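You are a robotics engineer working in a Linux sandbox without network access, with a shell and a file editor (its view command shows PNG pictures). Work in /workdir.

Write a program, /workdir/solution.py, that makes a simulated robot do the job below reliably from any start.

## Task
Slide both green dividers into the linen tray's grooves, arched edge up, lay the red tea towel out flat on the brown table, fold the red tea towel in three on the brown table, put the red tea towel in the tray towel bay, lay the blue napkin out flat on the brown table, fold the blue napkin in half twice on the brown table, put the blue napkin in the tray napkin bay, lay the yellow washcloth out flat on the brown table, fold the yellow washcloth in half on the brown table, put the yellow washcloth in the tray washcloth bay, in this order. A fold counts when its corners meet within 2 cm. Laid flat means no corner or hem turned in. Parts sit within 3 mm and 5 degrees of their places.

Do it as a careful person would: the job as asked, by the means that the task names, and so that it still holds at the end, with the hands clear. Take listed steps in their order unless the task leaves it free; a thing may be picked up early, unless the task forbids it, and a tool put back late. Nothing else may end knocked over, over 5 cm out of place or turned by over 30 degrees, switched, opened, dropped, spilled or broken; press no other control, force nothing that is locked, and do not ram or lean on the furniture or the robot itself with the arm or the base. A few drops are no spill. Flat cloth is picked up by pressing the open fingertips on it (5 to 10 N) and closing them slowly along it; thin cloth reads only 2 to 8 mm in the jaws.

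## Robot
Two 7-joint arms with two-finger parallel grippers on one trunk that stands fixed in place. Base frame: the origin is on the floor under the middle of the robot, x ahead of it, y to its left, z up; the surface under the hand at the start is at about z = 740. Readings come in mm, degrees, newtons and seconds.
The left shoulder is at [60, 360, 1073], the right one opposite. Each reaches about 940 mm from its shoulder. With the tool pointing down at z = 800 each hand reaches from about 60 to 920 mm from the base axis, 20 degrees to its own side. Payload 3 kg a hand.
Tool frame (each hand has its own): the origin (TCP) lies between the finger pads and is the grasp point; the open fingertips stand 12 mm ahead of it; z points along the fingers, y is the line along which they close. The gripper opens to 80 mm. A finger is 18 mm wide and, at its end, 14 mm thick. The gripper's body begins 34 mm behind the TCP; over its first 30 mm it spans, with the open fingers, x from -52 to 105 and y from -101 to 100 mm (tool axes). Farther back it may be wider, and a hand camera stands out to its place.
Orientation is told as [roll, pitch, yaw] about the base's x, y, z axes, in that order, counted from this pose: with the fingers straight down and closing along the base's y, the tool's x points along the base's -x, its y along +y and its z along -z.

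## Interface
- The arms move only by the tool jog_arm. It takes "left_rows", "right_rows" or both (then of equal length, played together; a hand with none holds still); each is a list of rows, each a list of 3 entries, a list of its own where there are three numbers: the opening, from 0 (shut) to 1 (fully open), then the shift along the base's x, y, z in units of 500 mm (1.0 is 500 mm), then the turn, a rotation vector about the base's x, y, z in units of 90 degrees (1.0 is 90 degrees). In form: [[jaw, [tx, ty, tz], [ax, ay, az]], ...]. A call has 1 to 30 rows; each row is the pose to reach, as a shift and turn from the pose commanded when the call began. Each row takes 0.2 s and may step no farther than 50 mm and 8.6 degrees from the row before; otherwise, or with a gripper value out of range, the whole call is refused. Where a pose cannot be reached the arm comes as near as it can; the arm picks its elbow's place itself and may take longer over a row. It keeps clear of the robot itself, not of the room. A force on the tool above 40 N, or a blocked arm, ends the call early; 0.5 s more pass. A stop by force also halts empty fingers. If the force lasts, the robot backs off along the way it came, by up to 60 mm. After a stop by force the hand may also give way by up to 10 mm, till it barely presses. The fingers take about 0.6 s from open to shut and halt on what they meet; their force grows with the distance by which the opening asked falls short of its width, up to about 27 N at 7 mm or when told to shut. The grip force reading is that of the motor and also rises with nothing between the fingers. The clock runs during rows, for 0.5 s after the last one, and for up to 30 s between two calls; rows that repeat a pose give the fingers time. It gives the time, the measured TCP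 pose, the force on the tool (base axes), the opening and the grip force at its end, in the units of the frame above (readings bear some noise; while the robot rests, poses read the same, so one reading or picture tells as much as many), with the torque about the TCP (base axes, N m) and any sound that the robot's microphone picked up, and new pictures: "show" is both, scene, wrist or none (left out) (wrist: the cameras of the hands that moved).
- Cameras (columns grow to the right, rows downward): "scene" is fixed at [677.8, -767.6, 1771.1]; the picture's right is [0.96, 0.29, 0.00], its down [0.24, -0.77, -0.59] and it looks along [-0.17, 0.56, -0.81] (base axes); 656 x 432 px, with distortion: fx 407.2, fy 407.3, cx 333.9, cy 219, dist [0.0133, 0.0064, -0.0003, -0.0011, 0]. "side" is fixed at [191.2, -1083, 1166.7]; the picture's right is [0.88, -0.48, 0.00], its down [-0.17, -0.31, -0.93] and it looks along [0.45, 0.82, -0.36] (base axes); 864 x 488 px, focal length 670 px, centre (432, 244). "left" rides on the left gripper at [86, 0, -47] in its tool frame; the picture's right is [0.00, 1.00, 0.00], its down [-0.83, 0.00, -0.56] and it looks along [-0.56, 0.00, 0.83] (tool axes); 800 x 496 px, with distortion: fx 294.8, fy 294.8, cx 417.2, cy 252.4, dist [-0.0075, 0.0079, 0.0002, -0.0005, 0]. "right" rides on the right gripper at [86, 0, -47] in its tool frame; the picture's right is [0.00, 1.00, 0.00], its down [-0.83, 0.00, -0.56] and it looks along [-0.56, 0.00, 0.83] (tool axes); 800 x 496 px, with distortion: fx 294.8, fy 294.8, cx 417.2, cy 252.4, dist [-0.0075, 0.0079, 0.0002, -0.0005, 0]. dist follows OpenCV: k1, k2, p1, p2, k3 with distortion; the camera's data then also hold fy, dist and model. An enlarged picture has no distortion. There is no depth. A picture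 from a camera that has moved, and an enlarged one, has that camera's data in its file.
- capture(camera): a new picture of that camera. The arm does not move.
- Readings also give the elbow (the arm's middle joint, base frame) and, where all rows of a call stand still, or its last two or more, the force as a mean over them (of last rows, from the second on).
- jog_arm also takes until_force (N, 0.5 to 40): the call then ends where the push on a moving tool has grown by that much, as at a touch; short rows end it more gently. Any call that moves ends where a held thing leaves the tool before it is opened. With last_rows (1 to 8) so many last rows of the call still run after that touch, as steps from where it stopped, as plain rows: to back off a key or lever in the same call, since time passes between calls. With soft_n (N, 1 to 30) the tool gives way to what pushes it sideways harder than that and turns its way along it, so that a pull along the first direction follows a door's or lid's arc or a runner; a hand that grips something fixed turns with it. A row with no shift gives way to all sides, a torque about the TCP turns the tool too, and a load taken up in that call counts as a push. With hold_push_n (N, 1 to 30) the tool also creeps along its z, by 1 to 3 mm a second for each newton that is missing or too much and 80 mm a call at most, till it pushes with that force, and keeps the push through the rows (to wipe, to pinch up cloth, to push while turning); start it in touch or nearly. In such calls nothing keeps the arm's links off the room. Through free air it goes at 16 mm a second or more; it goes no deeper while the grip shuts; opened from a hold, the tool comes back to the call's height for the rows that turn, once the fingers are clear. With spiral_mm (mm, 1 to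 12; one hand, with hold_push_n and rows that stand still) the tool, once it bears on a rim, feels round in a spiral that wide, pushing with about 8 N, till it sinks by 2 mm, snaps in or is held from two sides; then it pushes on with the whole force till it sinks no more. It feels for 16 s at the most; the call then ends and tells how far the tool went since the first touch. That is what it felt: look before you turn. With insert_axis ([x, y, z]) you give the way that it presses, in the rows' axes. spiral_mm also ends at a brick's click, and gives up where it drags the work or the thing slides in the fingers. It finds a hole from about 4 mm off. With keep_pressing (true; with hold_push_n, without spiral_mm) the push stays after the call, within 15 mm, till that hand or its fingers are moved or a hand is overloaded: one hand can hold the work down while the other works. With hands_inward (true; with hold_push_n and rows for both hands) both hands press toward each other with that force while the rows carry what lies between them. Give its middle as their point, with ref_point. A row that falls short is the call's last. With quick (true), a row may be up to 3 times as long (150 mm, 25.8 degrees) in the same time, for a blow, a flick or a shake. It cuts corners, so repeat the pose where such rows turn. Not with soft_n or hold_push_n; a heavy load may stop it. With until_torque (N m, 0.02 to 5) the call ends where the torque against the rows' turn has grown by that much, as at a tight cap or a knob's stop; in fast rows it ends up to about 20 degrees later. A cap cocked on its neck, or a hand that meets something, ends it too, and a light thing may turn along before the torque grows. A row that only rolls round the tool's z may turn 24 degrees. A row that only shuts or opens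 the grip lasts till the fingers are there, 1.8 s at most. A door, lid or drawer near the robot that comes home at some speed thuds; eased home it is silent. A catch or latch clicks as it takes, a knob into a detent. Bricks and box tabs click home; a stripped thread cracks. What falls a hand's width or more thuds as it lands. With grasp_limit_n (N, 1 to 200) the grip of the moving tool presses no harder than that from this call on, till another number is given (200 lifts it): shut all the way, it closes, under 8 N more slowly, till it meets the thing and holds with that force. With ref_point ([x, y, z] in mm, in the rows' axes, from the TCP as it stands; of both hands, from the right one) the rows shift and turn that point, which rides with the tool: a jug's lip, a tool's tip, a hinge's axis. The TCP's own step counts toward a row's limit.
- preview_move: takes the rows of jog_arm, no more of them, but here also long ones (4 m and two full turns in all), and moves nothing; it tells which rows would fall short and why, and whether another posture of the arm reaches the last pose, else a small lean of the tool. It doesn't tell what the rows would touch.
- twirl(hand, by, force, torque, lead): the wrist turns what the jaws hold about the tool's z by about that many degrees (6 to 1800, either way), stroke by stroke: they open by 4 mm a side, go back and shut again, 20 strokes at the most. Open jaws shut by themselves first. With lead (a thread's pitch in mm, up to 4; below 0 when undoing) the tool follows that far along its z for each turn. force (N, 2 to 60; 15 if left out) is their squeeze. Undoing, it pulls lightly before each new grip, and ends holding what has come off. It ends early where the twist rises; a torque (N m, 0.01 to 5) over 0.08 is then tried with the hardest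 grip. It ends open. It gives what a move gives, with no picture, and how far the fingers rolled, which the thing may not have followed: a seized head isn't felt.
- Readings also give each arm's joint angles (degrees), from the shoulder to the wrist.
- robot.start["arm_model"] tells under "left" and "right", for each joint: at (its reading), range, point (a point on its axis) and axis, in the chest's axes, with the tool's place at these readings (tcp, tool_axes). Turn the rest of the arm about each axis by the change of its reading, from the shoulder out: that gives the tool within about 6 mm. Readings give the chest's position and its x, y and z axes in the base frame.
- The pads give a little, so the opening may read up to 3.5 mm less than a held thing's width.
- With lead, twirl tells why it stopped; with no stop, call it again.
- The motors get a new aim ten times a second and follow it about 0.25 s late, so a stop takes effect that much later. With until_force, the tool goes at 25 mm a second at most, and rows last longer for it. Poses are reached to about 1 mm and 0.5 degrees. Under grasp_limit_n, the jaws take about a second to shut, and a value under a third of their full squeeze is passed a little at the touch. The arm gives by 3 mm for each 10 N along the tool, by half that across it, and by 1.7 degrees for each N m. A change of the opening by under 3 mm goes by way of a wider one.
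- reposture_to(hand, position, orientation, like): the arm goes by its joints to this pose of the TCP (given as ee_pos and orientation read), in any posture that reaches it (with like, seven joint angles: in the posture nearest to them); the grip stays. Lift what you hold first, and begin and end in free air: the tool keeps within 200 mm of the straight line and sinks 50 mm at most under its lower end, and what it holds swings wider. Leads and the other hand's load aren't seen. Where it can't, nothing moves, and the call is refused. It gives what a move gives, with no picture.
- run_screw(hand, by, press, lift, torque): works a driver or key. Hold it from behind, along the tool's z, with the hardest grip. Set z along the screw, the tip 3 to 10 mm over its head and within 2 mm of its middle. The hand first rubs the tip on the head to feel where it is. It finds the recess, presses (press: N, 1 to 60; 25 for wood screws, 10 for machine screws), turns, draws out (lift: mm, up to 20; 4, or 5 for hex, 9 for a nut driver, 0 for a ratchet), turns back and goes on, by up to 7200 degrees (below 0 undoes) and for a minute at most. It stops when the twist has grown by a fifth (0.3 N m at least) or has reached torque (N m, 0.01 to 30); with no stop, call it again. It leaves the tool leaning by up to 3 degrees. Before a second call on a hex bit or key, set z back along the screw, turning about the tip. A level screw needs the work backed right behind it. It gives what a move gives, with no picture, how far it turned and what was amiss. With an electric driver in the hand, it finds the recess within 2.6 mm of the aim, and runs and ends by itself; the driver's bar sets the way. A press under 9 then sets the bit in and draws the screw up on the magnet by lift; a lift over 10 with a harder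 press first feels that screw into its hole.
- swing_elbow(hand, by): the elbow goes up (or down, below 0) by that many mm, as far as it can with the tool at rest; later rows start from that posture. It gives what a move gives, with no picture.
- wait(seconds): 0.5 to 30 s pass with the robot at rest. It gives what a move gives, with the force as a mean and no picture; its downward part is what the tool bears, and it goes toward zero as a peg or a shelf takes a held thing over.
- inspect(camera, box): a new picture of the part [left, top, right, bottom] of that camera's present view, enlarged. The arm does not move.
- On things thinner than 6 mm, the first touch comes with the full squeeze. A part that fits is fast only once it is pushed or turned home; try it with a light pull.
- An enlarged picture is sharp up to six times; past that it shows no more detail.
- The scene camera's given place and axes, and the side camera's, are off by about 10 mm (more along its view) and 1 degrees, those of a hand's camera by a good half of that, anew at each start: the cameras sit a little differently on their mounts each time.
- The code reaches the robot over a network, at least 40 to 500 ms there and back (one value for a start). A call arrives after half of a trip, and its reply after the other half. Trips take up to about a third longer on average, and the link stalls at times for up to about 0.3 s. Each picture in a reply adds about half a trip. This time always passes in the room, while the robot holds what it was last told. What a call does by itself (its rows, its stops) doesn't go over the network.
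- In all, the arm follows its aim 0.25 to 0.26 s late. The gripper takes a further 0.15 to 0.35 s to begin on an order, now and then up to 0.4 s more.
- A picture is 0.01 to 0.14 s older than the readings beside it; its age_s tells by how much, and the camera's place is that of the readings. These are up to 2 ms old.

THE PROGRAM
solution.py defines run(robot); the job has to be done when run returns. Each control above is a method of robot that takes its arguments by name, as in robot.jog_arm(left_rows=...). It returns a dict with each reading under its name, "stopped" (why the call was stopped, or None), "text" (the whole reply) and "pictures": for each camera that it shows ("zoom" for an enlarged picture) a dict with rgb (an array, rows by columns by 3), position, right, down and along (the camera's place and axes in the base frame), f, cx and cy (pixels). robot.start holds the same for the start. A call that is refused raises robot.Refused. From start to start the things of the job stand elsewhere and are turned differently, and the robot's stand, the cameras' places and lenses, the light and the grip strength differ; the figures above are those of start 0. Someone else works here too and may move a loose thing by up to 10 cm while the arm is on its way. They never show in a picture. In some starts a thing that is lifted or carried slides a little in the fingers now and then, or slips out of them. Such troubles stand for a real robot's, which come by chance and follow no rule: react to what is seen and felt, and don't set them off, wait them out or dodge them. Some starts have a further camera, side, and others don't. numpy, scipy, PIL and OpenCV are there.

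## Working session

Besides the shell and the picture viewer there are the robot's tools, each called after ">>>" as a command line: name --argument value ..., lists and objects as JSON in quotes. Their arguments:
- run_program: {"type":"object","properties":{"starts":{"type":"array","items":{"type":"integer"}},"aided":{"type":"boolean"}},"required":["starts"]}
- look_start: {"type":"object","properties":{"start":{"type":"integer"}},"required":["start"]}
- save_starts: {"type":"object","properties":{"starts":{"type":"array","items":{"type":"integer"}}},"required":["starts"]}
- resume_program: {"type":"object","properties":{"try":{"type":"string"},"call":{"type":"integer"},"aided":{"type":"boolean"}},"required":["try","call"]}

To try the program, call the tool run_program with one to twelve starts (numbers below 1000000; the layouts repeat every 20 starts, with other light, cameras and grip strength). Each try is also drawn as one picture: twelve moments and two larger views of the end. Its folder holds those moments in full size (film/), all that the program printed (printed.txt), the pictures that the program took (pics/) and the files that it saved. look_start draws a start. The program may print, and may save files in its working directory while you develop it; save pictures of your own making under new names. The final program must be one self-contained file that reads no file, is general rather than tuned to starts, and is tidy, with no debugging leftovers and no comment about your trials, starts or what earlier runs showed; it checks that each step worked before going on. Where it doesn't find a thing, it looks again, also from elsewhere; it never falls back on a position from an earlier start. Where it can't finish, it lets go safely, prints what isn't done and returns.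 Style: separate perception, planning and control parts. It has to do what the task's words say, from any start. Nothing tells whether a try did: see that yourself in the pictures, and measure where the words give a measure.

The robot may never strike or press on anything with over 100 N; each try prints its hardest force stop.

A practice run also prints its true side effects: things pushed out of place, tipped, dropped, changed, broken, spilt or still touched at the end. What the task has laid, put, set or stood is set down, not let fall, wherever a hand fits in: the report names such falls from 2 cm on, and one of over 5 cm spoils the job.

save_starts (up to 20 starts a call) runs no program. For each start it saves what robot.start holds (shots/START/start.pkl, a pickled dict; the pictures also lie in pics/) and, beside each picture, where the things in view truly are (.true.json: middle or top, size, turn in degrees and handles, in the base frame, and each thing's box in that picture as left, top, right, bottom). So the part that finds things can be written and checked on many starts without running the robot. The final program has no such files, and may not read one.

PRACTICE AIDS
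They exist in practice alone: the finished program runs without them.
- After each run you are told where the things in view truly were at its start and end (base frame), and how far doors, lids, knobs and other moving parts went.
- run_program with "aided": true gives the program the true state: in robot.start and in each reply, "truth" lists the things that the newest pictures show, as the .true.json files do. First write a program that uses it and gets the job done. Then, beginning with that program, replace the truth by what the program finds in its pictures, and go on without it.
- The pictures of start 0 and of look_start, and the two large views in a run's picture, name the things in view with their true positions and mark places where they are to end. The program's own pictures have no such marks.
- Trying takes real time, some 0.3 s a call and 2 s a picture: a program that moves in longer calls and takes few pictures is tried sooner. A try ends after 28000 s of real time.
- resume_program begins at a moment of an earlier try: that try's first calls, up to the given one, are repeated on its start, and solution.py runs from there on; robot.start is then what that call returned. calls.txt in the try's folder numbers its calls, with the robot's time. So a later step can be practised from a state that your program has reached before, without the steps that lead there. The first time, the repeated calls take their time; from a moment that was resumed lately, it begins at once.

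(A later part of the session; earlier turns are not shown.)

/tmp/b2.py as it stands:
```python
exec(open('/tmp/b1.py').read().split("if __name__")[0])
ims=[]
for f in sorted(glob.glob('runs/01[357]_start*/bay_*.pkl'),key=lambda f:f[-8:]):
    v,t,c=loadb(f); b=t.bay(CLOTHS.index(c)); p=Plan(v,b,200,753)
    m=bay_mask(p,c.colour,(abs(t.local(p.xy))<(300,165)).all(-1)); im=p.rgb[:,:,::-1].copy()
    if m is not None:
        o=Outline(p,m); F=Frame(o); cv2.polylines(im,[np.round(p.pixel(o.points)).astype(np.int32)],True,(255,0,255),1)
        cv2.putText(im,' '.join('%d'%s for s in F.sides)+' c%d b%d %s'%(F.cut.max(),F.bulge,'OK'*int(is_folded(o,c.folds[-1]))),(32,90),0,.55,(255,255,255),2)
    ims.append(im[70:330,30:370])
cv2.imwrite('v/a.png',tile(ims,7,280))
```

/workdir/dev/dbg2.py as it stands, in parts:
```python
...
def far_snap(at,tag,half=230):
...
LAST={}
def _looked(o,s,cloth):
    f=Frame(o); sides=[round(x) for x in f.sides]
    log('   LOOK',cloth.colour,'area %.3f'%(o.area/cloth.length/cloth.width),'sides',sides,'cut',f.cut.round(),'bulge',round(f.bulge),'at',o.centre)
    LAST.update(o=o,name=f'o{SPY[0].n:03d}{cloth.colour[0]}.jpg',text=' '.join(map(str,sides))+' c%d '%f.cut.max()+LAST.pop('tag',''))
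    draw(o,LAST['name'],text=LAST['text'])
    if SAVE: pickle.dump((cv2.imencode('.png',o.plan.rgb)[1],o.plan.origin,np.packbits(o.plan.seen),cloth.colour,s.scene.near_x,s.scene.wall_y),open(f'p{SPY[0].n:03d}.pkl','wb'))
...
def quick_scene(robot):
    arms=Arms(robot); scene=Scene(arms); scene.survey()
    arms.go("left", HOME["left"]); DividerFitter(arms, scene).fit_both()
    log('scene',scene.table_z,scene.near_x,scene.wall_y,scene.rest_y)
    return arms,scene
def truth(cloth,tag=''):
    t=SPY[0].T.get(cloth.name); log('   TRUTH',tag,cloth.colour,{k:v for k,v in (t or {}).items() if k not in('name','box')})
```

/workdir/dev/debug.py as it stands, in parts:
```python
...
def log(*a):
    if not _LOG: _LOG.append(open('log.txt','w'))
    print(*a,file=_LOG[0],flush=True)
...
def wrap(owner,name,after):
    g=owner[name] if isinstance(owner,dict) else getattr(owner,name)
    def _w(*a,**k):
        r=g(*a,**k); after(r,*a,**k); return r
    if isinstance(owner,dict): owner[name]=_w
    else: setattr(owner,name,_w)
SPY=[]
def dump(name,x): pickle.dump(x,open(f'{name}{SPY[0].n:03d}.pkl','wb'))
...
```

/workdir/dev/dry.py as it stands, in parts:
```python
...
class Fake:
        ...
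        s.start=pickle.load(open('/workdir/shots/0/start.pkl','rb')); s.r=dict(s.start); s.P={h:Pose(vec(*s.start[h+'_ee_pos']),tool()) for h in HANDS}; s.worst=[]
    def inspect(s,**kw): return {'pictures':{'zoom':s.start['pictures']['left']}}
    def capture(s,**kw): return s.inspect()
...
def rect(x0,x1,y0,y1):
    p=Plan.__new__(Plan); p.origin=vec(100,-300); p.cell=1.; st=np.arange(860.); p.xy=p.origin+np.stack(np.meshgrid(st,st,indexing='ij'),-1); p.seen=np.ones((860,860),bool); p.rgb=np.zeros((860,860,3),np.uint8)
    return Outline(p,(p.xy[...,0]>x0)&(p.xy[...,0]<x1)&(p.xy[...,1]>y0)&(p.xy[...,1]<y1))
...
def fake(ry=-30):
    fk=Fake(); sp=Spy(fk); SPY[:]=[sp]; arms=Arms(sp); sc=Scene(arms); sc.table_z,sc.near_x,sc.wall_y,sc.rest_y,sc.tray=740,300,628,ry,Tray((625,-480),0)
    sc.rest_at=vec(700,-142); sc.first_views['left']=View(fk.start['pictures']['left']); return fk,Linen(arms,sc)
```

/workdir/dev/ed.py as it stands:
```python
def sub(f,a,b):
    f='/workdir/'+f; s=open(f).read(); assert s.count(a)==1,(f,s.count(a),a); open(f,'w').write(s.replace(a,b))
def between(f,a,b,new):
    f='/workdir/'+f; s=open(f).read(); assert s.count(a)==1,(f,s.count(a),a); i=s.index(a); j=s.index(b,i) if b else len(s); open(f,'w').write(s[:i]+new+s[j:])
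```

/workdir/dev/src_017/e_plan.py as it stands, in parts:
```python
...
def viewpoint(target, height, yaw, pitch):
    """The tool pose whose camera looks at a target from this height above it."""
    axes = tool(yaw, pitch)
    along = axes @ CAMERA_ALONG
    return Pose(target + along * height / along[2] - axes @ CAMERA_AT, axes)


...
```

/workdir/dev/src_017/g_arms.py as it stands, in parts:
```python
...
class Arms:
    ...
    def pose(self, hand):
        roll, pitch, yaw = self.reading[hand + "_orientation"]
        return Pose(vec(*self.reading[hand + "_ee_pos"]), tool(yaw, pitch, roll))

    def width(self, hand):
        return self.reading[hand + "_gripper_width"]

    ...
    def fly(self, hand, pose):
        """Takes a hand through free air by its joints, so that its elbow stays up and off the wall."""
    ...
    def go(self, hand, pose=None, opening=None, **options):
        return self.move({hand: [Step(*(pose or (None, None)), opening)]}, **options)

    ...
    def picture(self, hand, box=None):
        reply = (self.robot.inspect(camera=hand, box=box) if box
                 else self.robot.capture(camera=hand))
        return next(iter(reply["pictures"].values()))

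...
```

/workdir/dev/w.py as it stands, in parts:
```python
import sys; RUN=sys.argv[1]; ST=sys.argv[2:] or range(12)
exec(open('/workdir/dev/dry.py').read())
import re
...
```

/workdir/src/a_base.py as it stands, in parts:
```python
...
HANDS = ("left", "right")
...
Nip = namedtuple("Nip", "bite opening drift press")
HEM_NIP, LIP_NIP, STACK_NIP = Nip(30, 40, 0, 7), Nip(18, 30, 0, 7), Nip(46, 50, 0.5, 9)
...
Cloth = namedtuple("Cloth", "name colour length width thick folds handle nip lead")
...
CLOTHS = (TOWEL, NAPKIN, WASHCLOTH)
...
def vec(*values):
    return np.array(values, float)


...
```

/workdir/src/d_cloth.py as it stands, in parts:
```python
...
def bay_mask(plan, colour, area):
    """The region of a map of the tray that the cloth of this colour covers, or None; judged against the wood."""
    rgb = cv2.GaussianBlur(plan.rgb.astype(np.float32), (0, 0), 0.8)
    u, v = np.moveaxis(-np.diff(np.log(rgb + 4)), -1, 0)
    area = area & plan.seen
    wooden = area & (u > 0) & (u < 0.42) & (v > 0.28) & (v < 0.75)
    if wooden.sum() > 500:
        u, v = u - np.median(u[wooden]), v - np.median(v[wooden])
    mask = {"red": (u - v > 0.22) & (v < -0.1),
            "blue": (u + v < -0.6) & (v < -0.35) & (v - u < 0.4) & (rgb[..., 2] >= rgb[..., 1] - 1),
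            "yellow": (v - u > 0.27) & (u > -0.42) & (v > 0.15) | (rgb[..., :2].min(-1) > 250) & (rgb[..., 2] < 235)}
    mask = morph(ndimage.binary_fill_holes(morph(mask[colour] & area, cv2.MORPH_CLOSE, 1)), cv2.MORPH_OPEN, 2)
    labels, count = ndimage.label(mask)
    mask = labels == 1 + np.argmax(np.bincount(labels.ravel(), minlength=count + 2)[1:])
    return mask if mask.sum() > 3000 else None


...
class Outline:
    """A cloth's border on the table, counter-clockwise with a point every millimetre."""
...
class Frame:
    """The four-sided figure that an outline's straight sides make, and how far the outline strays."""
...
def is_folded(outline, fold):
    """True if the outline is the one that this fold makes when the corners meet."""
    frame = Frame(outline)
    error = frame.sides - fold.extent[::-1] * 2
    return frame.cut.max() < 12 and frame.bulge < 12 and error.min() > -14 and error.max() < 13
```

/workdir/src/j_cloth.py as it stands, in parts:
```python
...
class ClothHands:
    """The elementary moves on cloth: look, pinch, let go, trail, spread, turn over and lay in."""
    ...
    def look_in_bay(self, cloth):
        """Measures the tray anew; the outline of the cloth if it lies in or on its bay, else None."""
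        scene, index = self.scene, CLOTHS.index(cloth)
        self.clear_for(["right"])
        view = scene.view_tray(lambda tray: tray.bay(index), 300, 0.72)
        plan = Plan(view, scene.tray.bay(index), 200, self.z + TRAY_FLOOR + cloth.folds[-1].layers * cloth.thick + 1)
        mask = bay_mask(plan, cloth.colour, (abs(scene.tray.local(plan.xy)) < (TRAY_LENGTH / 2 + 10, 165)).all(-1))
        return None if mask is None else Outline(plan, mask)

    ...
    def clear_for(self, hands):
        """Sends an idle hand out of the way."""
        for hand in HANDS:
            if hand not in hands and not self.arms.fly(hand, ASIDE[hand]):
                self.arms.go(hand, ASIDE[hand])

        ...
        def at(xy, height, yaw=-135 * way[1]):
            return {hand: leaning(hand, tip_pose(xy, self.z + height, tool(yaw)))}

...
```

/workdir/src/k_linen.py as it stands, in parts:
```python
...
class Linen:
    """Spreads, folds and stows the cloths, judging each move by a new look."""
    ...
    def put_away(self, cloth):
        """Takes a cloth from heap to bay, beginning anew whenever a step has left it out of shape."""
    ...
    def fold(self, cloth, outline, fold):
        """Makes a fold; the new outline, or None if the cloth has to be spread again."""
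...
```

View /workdir/v/a.png

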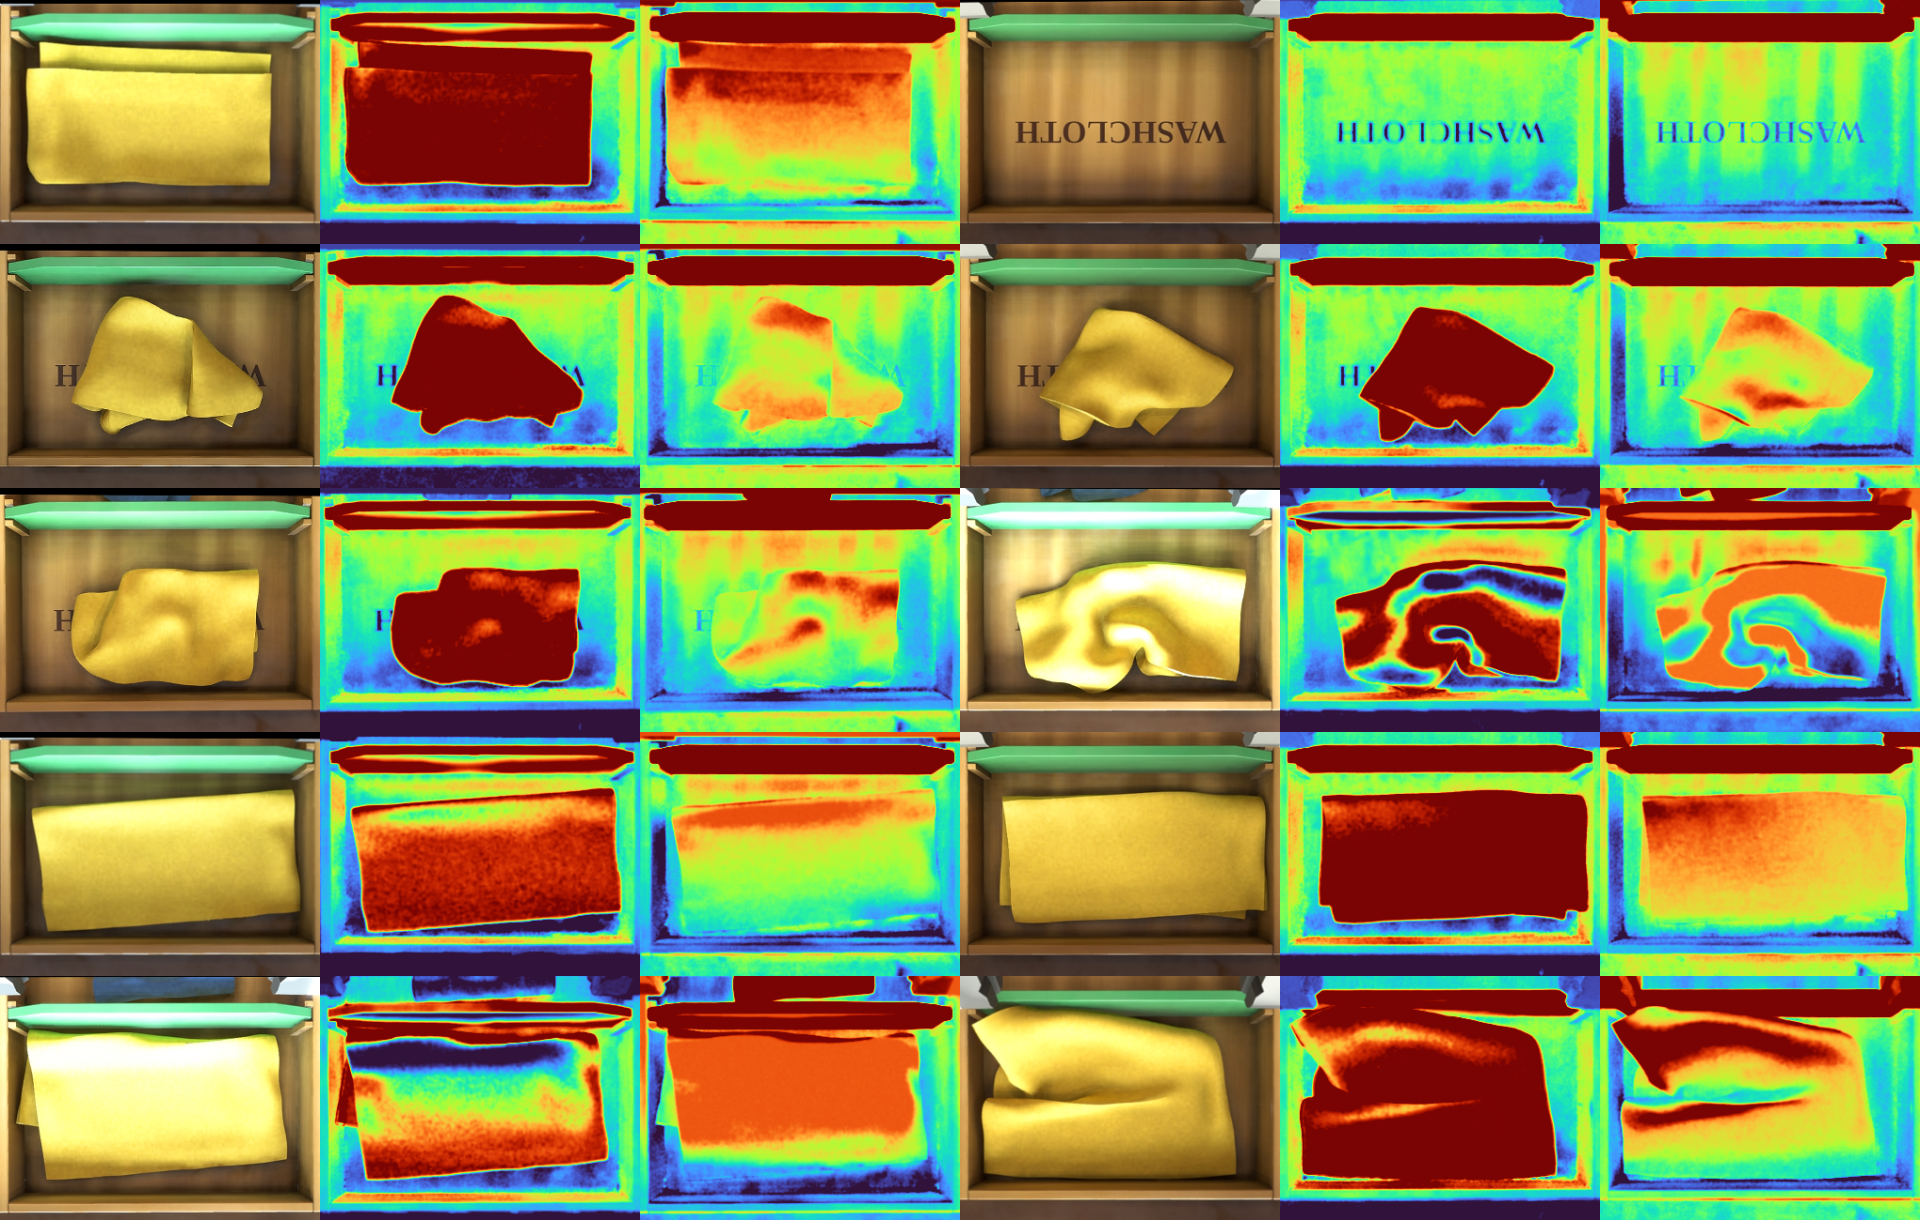

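```bash
cd /workdir; cat > /tmp/e4.py <<'EOF'
from ed import *
d='src/d_cloth.py'
sub(d,'''(v - u > 0.27) & (u > -0.42) & (v > 0.15) | (rgb[..., :2].min(-1) > 250) & (rgb[..., 2] < 235)}''','''(u > -0.42) & (v - u > 0.28 + 2 * np.maximum(u, 0)) | (rgb[..., :2].min(-1) > 238)}''')
sub(d,'''    error = frame.sides - fold.extent[::-1] * 2
    return frame.cut.max() < 12 and frame.bulge < 12 and error.min() > -14 and error.max() < 13
''','''    sides = vec(*fold.extent[::-1] * 2)
    error = frame.sides - sides
    return frame.cut.max() < 15 and frame.bulge < 15 and error.min() > -15 and (error < np.where(sides > 200, 18, 13)).all()
''')
EOF
PYTHONPATH=dev python3 /tmp/e4.py; dev/build.sh; sed -i "s#bay_\*.pkl#bay_yellow.pkl#; s/tile(ims,7,280)/tile(ims,5,300)/" /tmp/b2.py; python3 /tmp/b2.py
cat > dev/x8.py <<'EOF'
def wide(arms,hands,tag):
    for h in hands:
        p=SPY[0].r.inspect(camera=h,box=[167,168,667,478])['pictures']['zoom']
        cv2.imwrite(f'f{SPY[0].n:03d}_{tag}_{h[0]}.jpg',cv2.resize(p['rgb'][:,:,::-1],(600,372),interpolation=cv2.INTER_AREA))
def close_look(arms,o,tag):
    lo,hi=o.points[:,1].min(),o.points[:,1].max()
    P={'left':viewpoint(vec(o.centre[0],hi-15,742),150,-90,-12),'right':viewpoint(vec(o.centre[0],lo+15,742),150,90,-12)}
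    if P['left'].at[1]>480: P['left']=viewpoint(vec(o.centre[0],hi-15,742),170,-90,5)
    for h in HANDS:
        if arms.fly(h,P[h]):
            arms.go(h,P[h],80,hold=1); p=arms.picture(h,[237,140,597,340])
            cv2.imwrite(f'c{SPY[0].n:03d}_{tag}_{h[0]}.jpg',cv2.resize(p['rgb'][:,:,::-1],(720,400),interpolation=cv2.INTER_AREA))
def desc(o):
    f=Frame(o); return ' '.join('%d'%s for s in f.sides)+' c%d b%d'%(f.cut.max(),f.bulge)
def instrument(L,limit,close=True):
    arms,H=L.arms,L.hands; Linen.PATIENCE=limit
    def mark(what,hands):
        who=sys._getframe(1).f_code.co_name
        if who in('lay_in','drape'):
            if what=='hang': far_snap(np.mean([arms.pose(h).at for h in hands],0)-(0,0,70),who,170)
            wide(arms,list(hands),who[:3]+what)
            log('NOTE',who,what,[arms.width(h) for h in hands])
    H.mark=mark
    def bay(o,s,c):
        log('NOTE BAY',c.colour,o and desc(o),s.scene.tray.middle,round(s.scene.tray.angle,1))
        if o:
            im=o.plan.rgb[:,:,::-1].copy(); truth(c,'bay'); pickle.dump((cv2.imencode('.png',im)[1],o.plan.origin,s.scene.tray.middle,s.scene.tray.angle),open(f'bay{SPY[0].n:03d}{c.colour[0]}.pkl','wb'))
            im=cv2.resize(im[70:330,30:370],None,fx=1.5,fy=1.5,interpolation=cv2.INTER_CUBIC); cv2.putText(im,desc(o)+' '+LAST.get('var',''),(5,380),0,.7,(255,255,255),2); cv2.imwrite(f'b{SPY[0].n:03d}{c.colour[0]}.jpg',im)
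    wrap(ClothHands,'look_in_bay',bay)
    def folded(r,s,c,o,f): LAST['tag']='F%d'%(c.folds.index(f)+1)
    wrap(Linen,'make_fold',folded)
    def foldres(r,s,c,o,f):
        log('NOTE FOLD',c.colour,c.folds.index(f)+1,bool(r),desc(LAST['o']),'t=%d'%arms.reading['t'])
        if close and f is c.folds[-1]: close_look(arms,LAST['o'],c.colour[0]+'YN'[not r])
    wrap(Linen,'fold',foldres)
    wrap(Linen,'flatten',lambda r,s,c,**k: log('NOTE FLAT',c.colour,desc(r),'t=%d'%arms.reading['t']))
    wrap(Linen,'stow',lambda r,s,c,o: log('NOTE STOW',c.colour,r,LAST.get('var'),'t=%d'%arms.reading['t']))
def EXP(robot,key):
    arms,scene=quick_scene(robot); L=Linen(arms,scene); instrument(L,LIMIT)
    T,N,W=CLOTHS; order=[(T,N,W),(N,T,W),(T,W,N),(N,W,T),(W,N,T),(W,T,N)][(0,1,2,3,0,1,4,5,2,3,0,1)[key%12]]
    ms=Linen.make_stow; count=[key]
    def make_stow(s,c,o):
        if c is W: LAST['var']='H46'; return ms(s,c,o)
        b=(14,18,22,28)[count[0]%4]; count[0]+=1; LAST['var']='L%d'%b; NIPS[c.name]=Nip(b,b+12,0,7)
        return ms(s,c,o)
    Linen.make_stow=make_stow
    for c in order:
        try: L.put_away(c)
        except Unfinished as e: log('NOTE Unfinished',e); break
NIPS={}; LIMIT=900
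_nip=Cloth.nip
Cloth.nip=property(lambda c: NIPS.get(c.name) or _nip.__get__(c))
EOF
dev/build.sh dev/x8.py
cat > /tmp/d3.py <<'EOF'
exec(open('/workdir/dev/dry.py').read())
import copy
O={k:(c,dict(c.__dict__)) for k,c in (('L',Linen),('H',ClothHands))}
for key in range(6):
    for c,d in O.values():
        for n,f in d.items():
            if callable(f): setattr(c,n,f)
    fk,L=fake(); quick_scene=lambda r:(L.arms,L.scene); state={}
    def lk(s,c):
        tag=LAST.get('tag') or ('B' if not state.get((c,'first')) else None); state[c,'first']=1
        R={('red',None):(355,775,10,262),('red','F1'):(342,482,10,262),('blue',None):(352,642,10,300),('blue','F1'):(377,667,146,291),('blue','F2'):(342,487,-72,72),('yellow',None):(352,612,10,270),('yellow','F1'):(342,476,-130,130)}
        o=rect(*R.get((c.colour,tag),(400,600,50,300))); _looked(o,s,c); return o
    def lb(s,c):
        s.clear_for(['right']); n=state[c]=state.get(c,0)+1
        if n in(1,3,4): return None
        b=s.scene.tray.bay(CLOTHS.index(c)); e=vec(*c.folds[-1].extent)/2+(20*(n==2),0)
        o=rect(500-e[0],500+e[0],-e[1],e[1]); p=o.plan; p.origin=p.origin+b-(500,0); p.xy=p.xy+b-(500,0); return Outline(p,o.mask)
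    SAVE=False; ClothHands.look=lk; ClothHands.look_in_bay=lb; Linen.make_room=lambda s,c:None; LIMIT=5000
    fk.start['pictures']['zoom']=fk.start['pictures']['left']
    EXP(SPY[0],key); print(key,round(fk.r['t']),fk.worst[:4])
EOF
cd /tmp; python3 d3.py; grep NOTE log.txt | tail -42
```

```text
0 656 []
1 656 []
2 656 []
3 656 []
4 656 []
5 656 []
NOTE lay_in hang [3]
NOTE lay_in down [3]
NOTE BAY blue 144 144 144 144 c0 b0 [ 625. -480.] 0
NOTE STOW blue True L22 t=238
NOTE FLAT red 250 418 250 418 c0 b0 t=265
NOTE drape hang [3, 3]
NOTE drape laid [3, 3]
NOTE FOLD red 1 True 250 138 250 138 c0 b0 t=299
NOTE BAY red None [ 625. -480.] 0
NOTE lay_in hang [3, 3]
NOTE lay_in down [3, 3]
NOTE BAY red 250 178 250 178 c0 b0 [ 625. -480.] 0
NOTE BAY red None [ 625. -480.] 0
NOTE STOW red False L28 t=359
NOTE FLAT red 250 418 250 418 c0 b0 t=384
NOTE drape hang [3, 3]
NOTE drape laid [3, 3]
NOTE FOLD red 1 True 250 138 250 138 c0 b0 t=418
NOTE BAY red None [ 625. -480.] 0
NOTE lay_in hang [3, 3]
NOTE lay_in down [3, 3]
NOTE BAY red 250 138 250 138 c0 b0 [ 625. -480.] 0
NOTE STOW red True L14 t=458
NOTE FLAT yellow 258 258 258 258 c0 b0 t=483
NOTE drape hang [3, 3]
NOTE drape laid [3, 3]
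NOTE FOLD yellow 1 True 258 132 258 132 c0 b0 t=509
NOTE BAY yellow None [ 625. -480.] 0
NOTE lay_in hang [3]
NOTE lay_in down [3]
NOTE BAY yellow 260 172 260 172 c0 b0 [ 625. -480.] 0
NOTE BAY yellow None [ 625. -480.] 0
NOTE STOW yellow False H46 t=567
NOTE FLAT yellow 258 258 258 258 c0 b0 t=591
NOTE drape hang [3, 3]
NOTE drape laid [3, 3]
NOTE FOLD yellow 1 True 258 132 258 132 c0 b0 t=616
NOTE BAY yellow None [ 625. -480.] 0
NOTE lay_in hang [3]
NOTE lay_in down [3]
NOTE BAY yellow 260 132 260 132 c0 b0 [ 625. -480.] 0
NOTE STOW yellow True H46 t=655
```

View /workdir/v/a.png

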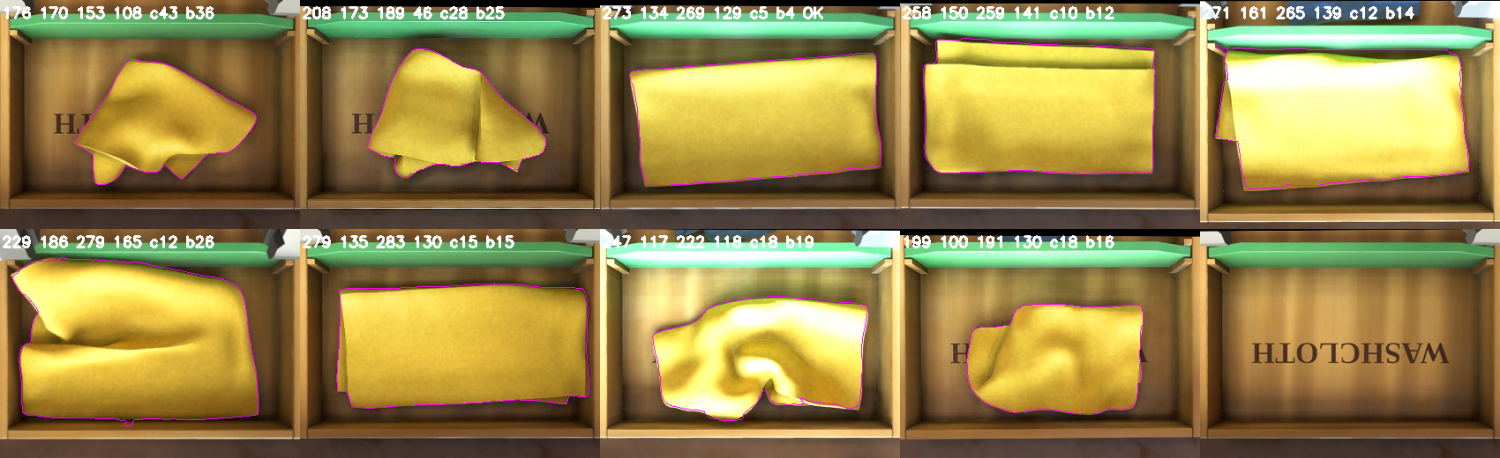

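```bash
cd /workdir; cat > /tmp/e5.py <<'EOF'
from ed import *
sub('src/j_cloth.py','cloth.folds[-1].layers * cloth.thick + 1)','cloth.folds[-1].layers * cloth.thick + 5)')
sub('dev/x8.py',"""        if c is W: LAST['var']='H46'; return ms(s,c,o)
""","""        if c is W:
            count.append(0); k=(key//2+len(count))%2; LAST['var']=('H46','L32')[k]; NIPS[c.name]=(STACK_NIP,Nip(32,44,0,8))[k]; return ms(s,c,o)
""")
EOF
PYTHONPATH=dev python3 /tmp/e5.py; dev/build.sh dev/x8.py; cd /tmp; python3 d3.py
```

```text
0 657 []
1 656 []
2 656 []
3 657 []
4 657 []
5 656 []
```

>>> run_program --starts '[0,1,2,3,4,5,6,7,8,9,10,11]' --aided true

```text
start 0: the program ran to its end; ended at 941 s after 376 calls; force stops 4, the hardest at 40 N; side effects: none; picture: runs/019_start0/film.png
truly, at the start (base frame, mm): tray divider middle [779.0, -143.0, 771.0], turned 1.0 degrees; tray divider middle [827.0, -142.0, 771.0], turned 1.0 degrees; red tea towel middle [449.0, 341.0, 761.0]; brown table top [655.0, -60.0, 740.0], turned 90.0 degrees; tray towel bay top [434.0, -480.0, 748.0], turned 90.0 degrees; blue napkin middle [675.0, 374.0, 756.0]; tray napkin bay top [625.0, -480.0, 748.0], turned 90.0 degrees; yellow washcloth middle [716.0, 123.0, 758.0]; tray washcloth bay top [817.0, -480.0, 748.0], turned 90.0 degrees; slotted rest middle [803.0, -142.0, 750.0], turned -89.0 degrees; linen tray middle [625.0, -480.0, 762.0], turned 0.0 degrees
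truly, at the end (base frame, mm): tray divider middle [711.0, -479.0, 774.0], turned 0.0 degrees; tray divider middle [515.0, -479.0, 774.0], turned 0.0 degrees; red tea towel middle [435.0, -470.0, 756.0]; brown table top [655.0, -60.0, 740.0], turned 90.0 degrees; tray towel bay top [420.0, -480.0, 748.0], turned 90.0 degrees; blue napkin middle [492.0, 174.0, 742.0]; tray napkin bay top [612.0, -479.0, 748.0], turned 90.0 degrees; yellow washcloth middle [454.0, 481.0, 762.0]; tray washcloth bay top [803.0, -478.0, 748.0], turned 90.0 degrees; slotted rest middle [804.0, -142.0, 750.0], turned -90.0 degrees

start 1: the program ran to its end; ended at 962 s after 405 calls; force stops 4, the hardest at 40 N; side effects: none; picture: runs/019_start1/film.png
truly, at the start (base frame, mm): tray divider middle [652.0, -155.0, 771.0], turned 9.0 degrees; tray divider middle [699.0, -147.0, 771.0], turned 9.0 degrees; red tea towel middle [449.0, 341.0, 761.0]; brown table top [655.0, -60.0, 740.0], turned 90.0 degrees; tray towel bay top [434.0, -480.0, 748.0], turned 90.0 degrees; blue napkin middle [675.0, 374.0, 756.0]; tray napkin bay top [625.0, -480.0, 748.0], turned 90.0 degrees; yellow washcloth middle [716.0, 123.0, 758.0]; tray washcloth bay top [817.0, -480.0, 748.0], turned 90.0 degrees; slotted rest middle [675.0, -151.0, 750.0], turned -81.0 degrees; linen tray middle [625.0, -480.0, 762.0], turned 0.0 degrees
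truly, at the end (base frame, mm): tray divider middle [724.0, -480.0, 774.0], turned 0.0 degrees; tray divider middle [528.0, -480.0, 774.0], turned 0.0 degrees; red tea towel middle [469.0, 489.0, 756.0]; brown table top [655.0, -60.0, 740.0], turned 90.0 degrees; tray towel bay top [434.0, -479.0, 748.0], turned 90.0 degrees; blue napkin middle [505.0, 211.0, 756.0]; tray napkin bay top [626.0, -479.0, 748.0], turned 90.0 degrees; yellow washcloth middle [721.0, 488.0, 762.0]; tray washcloth bay top [817.0, -479.0, 748.0], turned 90.0 degrees; slotted rest middle [676.0, -151.0, 750.0], turned -80.0 degrees

start 2: the program ran to its end; ended at 943 s after 351 calls; force stops 0; side effects: none; picture: runs/019_start2/film.png
truly, at the start (base frame, mm): tray divider middle [682.0, -152.0, 771.0], turned 24.0 degrees; tray divider middle [726.0, -133.0, 771.0], turned 24.0 degrees; red tea towel middle [449.0, 341.0, 761.0]; brown table top [655.0, -60.0, 740.0], turned 90.0 degrees; tray towel bay top [434.0, -480.0, 748.0], turned 90.0 degrees; blue napkin middle [675.0, 374.0, 756.0]; tray napkin bay top [625.0, -480.0, 748.0], turned 90.0 degrees; yellow washcloth middle [716.0, 123.0, 758.0]; tray washcloth bay top [817.0, -480.0, 748.0], turned 90.0 degrees; slotted rest middle [704.0, -142.0, 750.0], turned -66.0 degrees; linen tray middle [625.0, -480.0, 762.0], turned 0.0 degrees
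truly, at the end (base frame, mm): tray divider middle [723.0, -480.0, 774.0], turned 0.0 degrees; tray divider middle [527.0, -481.0, 774.0], turned 0.0 degrees; red tea towel middle [563.0, 116.0, 742.0]; brown table top [655.0, -60.0, 740.0], turned 90.0 degrees; tray towel bay top [433.0, -480.0, 748.0], turned 90.0 degrees; blue napkin middle [721.0, 505.0, 757.0]; tray napkin bay top [625.0, -480.0, 748.0], turned 90.0 degrees; yellow washcloth middle [444.0, 462.0, 758.0]; tray washcloth bay top [816.0, -480.0, 748.0], turned 90.0 degrees; slotted rest middle [703.0, -143.0, 750.0], turned -67.0 degrees

start 3: the program ran to its end; ended at 941 s after 366 calls; force stops 9, the hardest at 40 N; side effects: none; picture: runs/019_start3/film.png
truly, at the start (base frame, mm): tray divider middle [644.0, -118.0, 771.0], turned 0.0 degrees; tray divider middle [692.0, -118.0, 771.0], turned 0.0 degrees; red tea towel middle [449.0, 340.0, 761.0]; brown table top [655.0, -60.0, 740.0], turned 90.0 degrees; tray towel bay top [434.0, -480.0, 748.0], turned 90.0 degrees; blue napkin middle [675.0, 374.0, 756.0]; tray napkin bay top [625.0, -480.0, 748.0], turned 90.0 degrees; yellow washcloth middle [716.0, 122.0, 758.0]; tray washcloth bay top [817.0, -480.0, 748.0], turned 90.0 degrees; slotted rest middle [668.0, -118.0, 750.0], turned -90.0 degrees; linen tray middle [625.0, -480.0, 762.0], turned 0.0 degrees
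truly, at the end (base frame, mm): tray divider middle [724.0, -481.0, 774.0], turned 0.0 degrees; tray divider middle [528.0, -481.0, 774.0], turned 0.0 degrees; red tea towel middle [733.0, 462.0, 754.0]; brown table top [655.0, -60.0, 740.0], turned 90.0 degrees; tray towel bay top [434.0, -480.0, 748.0], turned 90.0 degrees; blue napkin middle [547.0, 185.0, 743.0]; tray napkin bay top [625.0, -480.0, 748.0], turned 90.0 degrees; yellow washcloth middle [442.0, 475.0, 760.0]; tray washcloth bay top [817.0, -480.0, 748.0], turned 90.0 degrees; slotted rest middle [669.0, -118.0, 750.0], turned -90.0 degrees

start 4: the program ran to its end; ended at 907 s after 315 calls; force stops 0; side effects: none; picture: runs/019_start4/film.png
truly, at the start (base frame, mm): tray divider middle [728.0, -74.0, 771.0], turned -1.0 degrees; tray divider middle [776.0, -75.0, 771.0], turned -1.0 degrees; red tea towel middle [399.0, 390.0, 761.0]; brown table top [605.0, -10.0, 740.0], turned 90.0 degrees; tray towel bay top [384.0, -430.0, 748.0], turned 90.0 degrees; blue napkin middle [625.0, 424.0, 756.0]; tray napkin bay top [575.0, -430.0, 748.0], turned 90.0 degrees; yellow washcloth middle [666.0, 172.0, 758.0]; tray washcloth bay top [767.0, -430.0, 748.0], turned 90.0 degrees; linen tray middle [575.0, -430.0, 762.0], turned 0.0 degrees; slotted rest middle [752.0, -75.0, 750.0], turned -91.0 degrees
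truly, at the end (base frame, mm): tray divider middle [673.0, -431.0, 774.0], turned 0.0 degrees; tray divider middle [477.0, -429.0, 774.0], turned 0.0 degrees; red tea towel middle [541.0, 210.0, 746.0]; brown table top [605.0, -10.0, 740.0], turned 90.0 degrees; tray towel bay top [384.0, -430.0, 748.0], turned 90.0 degrees; blue napkin middle [677.0, 570.0, 759.0]; tray napkin bay top [575.0, -430.0, 748.0], turned 90.0 degrees; yellow washcloth middle [407.0, 514.0, 757.0]; tray washcloth bay top [767.0, -430.0, 748.0], turned 90.0 degrees; slotted rest middle [753.0, -75.0, 750.0], turned -91.0 degrees

start 5: the program ran to its end; ended at 415 s after 191 calls; force stops 5, the hardest at 46 N; side effects: guest napkin is still touched; picture: runs/019_start5/film.png
truly, at the start (base frame, mm): tray divider middle [786.0, -131.0, 771.0], turned 2.0 degrees; tray divider middle [834.0, -129.0, 771.0], turned 2.0 degrees; red tea towel middle [449.0, 340.0, 761.0]; brown table top [655.0, -60.0, 740.0], turned 90.0 degrees; tray towel bay top [434.0, -480.0, 748.0], turned 90.0 degrees; blue napkin middle [675.0, 374.0, 756.0]; tray napkin bay top [625.0, -480.0, 748.0], turned 90.0 degrees; yellow washcloth middle [716.0, 122.0, 758.0]; tray washcloth bay top [817.0, -480.0, 748.0], turned 90.0 degrees; linen tray middle [625.0, -480.0, 762.0], turned 0.0 degrees; slotted rest middle [810.0, -130.0, 750.0], turned -88.0 degrees
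truly, at the end (base frame, mm): tray divider middle [724.0, -481.0, 774.0], turned 0.0 degrees; tray divider middle [528.0, -482.0, 774.0], turned 0.0 degrees; red tea towel middle [472.0, 489.0, 758.0]; brown table top [655.0, -60.0, 740.0], turned 90.0 degrees; tray towel bay top [434.0, -481.0, 748.0], turned 90.0 degrees; blue napkin middle [660.0, -112.0, 1071.0]; tray napkin bay top [626.0, -481.0, 748.0], turned 90.0 degrees; yellow washcloth middle [709.0, 498.0, 763.0]; tray washcloth bay top [817.0, -482.0, 748.0], turned 90.0 degrees

start 6: the program ran to its end; ended at 907 s after 360 calls; force stops 0; side effects: none; picture: runs/019_start6/film.png
truly, at the start (base frame, mm): tray divider middle [775.0, -142.0, 771.0], turned 16.0 degrees; tray divider middle [821.0, -129.0, 771.0], turned 16.0 degrees; red tea towel middle [449.0, 341.0, 761.0]; brown table top [655.0, -60.0, 740.0], turned 90.0 degrees; tray towel bay top [434.0, -480.0, 748.0], turned 90.0 degrees; blue napkin middle [675.0, 374.0, 756.0]; tray napkin bay top [625.0, -480.0, 748.0], turned 90.0 degrees; yellow washcloth middle [716.0, 123.0, 758.0]; tray washcloth bay top [817.0, -480.0, 748.0], turned 90.0 degrees; slotted rest middle [798.0, -136.0, 750.0], turned -74.0 degrees; linen tray middle [625.0, -480.0, 762.0], turned 0.0 degrees
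truly, at the end (base frame, mm): tray divider middle [724.0, -478.0, 774.0], turned 0.0 degrees; tray divider middle [528.0, -479.0, 774.0], turned 0.0 degrees; red tea towel middle [468.0, 487.0, 755.0]; brown table top [655.0, -60.0, 740.0], turned 90.0 degrees; tray towel bay top [435.0, -479.0, 748.0], turned 90.0 degrees; blue napkin middle [451.0, 127.0, 749.0]; tray napkin bay top [626.0, -478.0, 748.0], turned 90.0 degrees; yellow washcloth middle [805.0, -473.0, 755.0]; tray washcloth bay top [818.0, -477.0, 748.0], turned 90.0 degrees; linen tray middle [626.0, -478.0, 762.0], turned 0.0 degrees

start 7: the program ran to its end; ended at 914 s after 371 calls; force stops 0; side effects: none; picture: runs/019_start7/film.png
truly, at the start (base frame, mm): tray divider middle [790.0, -138.0, 771.0], turned 7.0 degrees; tray divider middle [838.0, -132.0, 771.0], turned 7.0 degrees; red tea towel middle [449.0, 341.0, 761.0]; brown table top [655.0, -60.0, 740.0], turned 90.0 degrees; tray towel bay top [434.0, -480.0, 748.0], turned 90.0 degrees; blue napkin middle [675.0, 374.0, 756.0]; tray napkin bay top [625.0, -480.0, 748.0], turned 90.0 degrees; yellow washcloth middle [716.0, 123.0, 758.0]; tray washcloth bay top [817.0, -480.0, 748.0], turned 90.0 degrees; linen tray middle [625.0, -480.0, 762.0], turned 0.0 degrees; slotted rest middle [814.0, -135.0, 750.0], turned -83.0 degrees
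truly, at the end (base frame, mm): tray divider middle [724.0, -474.0, 774.0], turned 1.0 degrees; tray divider middle [528.0, -476.0, 774.0], turned 1.0 degrees; red tea towel middle [476.0, 481.0, 762.0]; brown table top [655.0, -60.0, 740.0], turned 90.0 degrees; tray towel bay top [434.0, -477.0, 748.0], turned 91.0 degrees; blue napkin middle [717.0, 514.0, 757.0]; tray napkin bay top [626.0, -474.0, 748.0], turned 91.0 degrees; yellow washcloth middle [469.0, 124.0, 743.0]; tray washcloth bay top [817.0, -472.0, 748.0], turned 91.0 degrees; slotted rest middle [817.0, -134.0, 750.0], turned -84.0 degrees

start 8: the program ran to its end; ended at 917 s after 369 calls; force stops 1, the hardest at 40 N; side effects: none; picture: runs/019_start8/film.png
truly, at the start (base frame, mm): tray divider middle [615.0, -160.0, 771.0], turned 20.0 degrees; tray divider middle [661.0, -144.0, 771.0], turned 20.0 degrees; red tea towel middle [449.0, 340.0, 761.0]; brown table top [655.0, -60.0, 740.0], turned 90.0 degrees; tray towel bay top [434.0, -480.0, 748.0], turned 90.0 degrees; blue napkin middle [675.0, 374.0, 756.0]; tray napkin bay top [625.0, -480.0, 748.0], turned 90.0 degrees; yellow washcloth middle [716.0, 122.0, 758.0]; tray washcloth bay top [817.0, -480.0, 748.0], turned 90.0 degrees; slotted rest middle [638.0, -152.0, 750.0], turned -70.0 degrees; linen tray middle [625.0, -480.0, 762.0], turned 0.0 degrees
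truly, at the end (base frame, mm): tray divider middle [712.0, -482.0, 774.0], turned 0.0 degrees; tray divider middle [515.0, -482.0, 774.0], turned 0.0 degrees; red tea towel middle [682.0, 140.0, 744.0]; brown table top [655.0, -60.0, 740.0], turned 90.0 degrees; tray towel bay top [422.0, -481.0, 748.0], turned 90.0 degrees; blue napkin middle [723.0, 515.0, 758.0]; tray napkin bay top [613.0, -481.0, 748.0], turned 90.0 degrees; yellow washcloth middle [450.0, 473.0, 759.0]; tray washcloth bay top [805.0, -482.0, 748.0], turned 90.0 degrees; slotted rest middle [635.0, -153.0, 750.0], turned -70.0 degrees

start 9: the program ran to its end; ended at 922 s after 354 calls; force stops 8, the hardest at 40 N; side effects: none; picture: runs/019_start9/film.png
truly, at the start (base frame, mm): tray divider middle [700.0, -126.0, 771.0], turned -20.0 degrees; tray divider middle [745.0, -143.0, 771.0], turned -20.0 degrees; red tea towel middle [449.0, 341.0, 761.0]; brown table top [655.0, -60.0, 740.0], turned 90.0 degrees; tray towel bay top [434.0, -480.0, 748.0], turned 90.0 degrees; blue napkin middle [675.0, 374.0, 756.0]; tray napkin bay top [625.0, -480.0, 748.0], turned 90.0 degrees; yellow washcloth middle [716.0, 123.0, 758.0]; tray washcloth bay top [817.0, -480.0, 748.0], turned 90.0 degrees; slotted rest middle [722.0, -135.0, 750.0], turned -110.0 degrees
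truly, at the end (base frame, mm): tray divider middle [723.0, -480.0, 774.0], turned 0.0 degrees; tray divider middle [528.0, -481.0, 774.0], turned 0.0 degrees; red tea towel middle [460.0, 509.0, 759.0]; brown table top [655.0, -60.0, 740.0], turned 90.0 degrees; tray towel bay top [434.0, -480.0, 748.0], turned 90.0 degrees; blue napkin middle [395.0, 14.0, 746.0]; tray napkin bay top [625.0, -480.0, 748.0], turned 90.0 degrees; yellow washcloth middle [718.0, 476.0, 759.0]; tray washcloth bay top [817.0, -480.0, 748.0], turned 90.0 degrees; slotted rest middle [722.0, -135.0, 750.0], turned -110.0 degrees; linen tray middle [625.0, -480.0, 762.0], turned 0.0 degrees

start 10: the program ran to its end; ended at 929 s after 353 calls; force stops 2, the hardest at 40 N; side effects: none; picture: runs/019_start10/film.png
truly, at the start (base frame, mm): tray divider middle [765.0, -152.0, 771.0], turned -9.0 degrees; tray divider middle [812.0, -159.0, 771.0], turned -9.0 degrees; red tea towel middle [449.0, 340.0, 761.0]; brown table top [655.0, -60.0, 740.0], turned 90.0 degrees; tray towel bay top [434.0, -480.0, 748.0], turned 90.0 degrees; blue napkin middle [675.0, 374.0, 756.0]; tray napkin bay top [625.0, -480.0, 748.0], turned 90.0 degrees; yellow washcloth middle [716.0, 122.0, 758.0]; tray washcloth bay top [817.0, -480.0, 748.0], turned 90.0 degrees; linen tray middle [625.0, -480.0, 762.0], turned 0.0 degrees; slotted rest middle [789.0, -156.0, 750.0], turned -99.0 degrees
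truly, at the end (base frame, mm): tray divider middle [723.0, -479.0, 774.0], turned 0.0 degrees; tray divider middle [526.0, -481.0, 774.0], turned 0.0 degrees; red tea towel middle [430.0, 212.0, 753.0]; brown table top [655.0, -60.0, 740.0], turned 90.0 degrees; tray towel bay top [433.0, -480.0, 748.0], turned 90.0 degrees; blue napkin middle [720.0, 527.0, 759.0]; tray napkin bay top [625.0, -480.0, 748.0], turned 90.0 degrees; yellow washcloth middle [455.0, 475.0, 761.0]; tray washcloth bay top [816.0, -480.0, 748.0], turned 90.0 degrees; linen tray middle [625.0, -480.0, 762.0], turned 0.0 degrees

start 11: the program ran to its end; ended at 951 s after 387 calls; force stops 6, the hardest at 40 N; side effects: none; picture: runs/019_start11/film.png
truly, at the start (base frame, mm): tray divider middle [762.0, -142.0, 771.0], turned 16.0 degrees; tray divider middle [808.0, -129.0, 771.0], turned 16.0 degrees; red tea towel middle [449.0, 341.0, 761.0]; brown table top [655.0, -60.0, 740.0], turned 90.0 degrees; tray towel bay top [434.0, -480.0, 748.0], turned 90.0 degrees; blue napkin middle [675.0, 374.0, 756.0]; tray napkin bay top [625.0, -480.0, 748.0], turned 90.0 degrees; yellow washcloth middle [716.0, 123.0, 758.0]; tray washcloth bay top [817.0, -480.0, 748.0], turned 90.0 degrees; slotted rest middle [785.0, -136.0, 750.0], turned -74.0 degrees; linen tray middle [625.0, -480.0, 762.0], turned 0.0 degrees
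truly, at the end (base frame, mm): tray divider middle [724.0, -480.0, 774.0], turned 0.0 degrees; tray divider middle [528.0, -481.0, 774.0], turned 0.0 degrees; red tea towel middle [458.0, 470.0, 756.0]; brown table top [655.0, -60.0, 740.0], turned 90.0 degrees; tray towel bay top [434.0, -480.0, 748.0], turned 90.0 degrees; blue napkin middle [393.0, 22.0, 744.0]; tray napkin bay top [625.0, -480.0, 748.0], turned 90.0 degrees; yellow washcloth middle [722.0, 486.0, 762.0]; tray washcloth bay top [817.0, -480.0, 748.0], turned 90.0 degrees; slotted rest middle [786.0, -135.0, 750.0], turned -73.0 degrees; linen tray middle [625.0, -480.0, 762.0], turned 0.0 degrees
```

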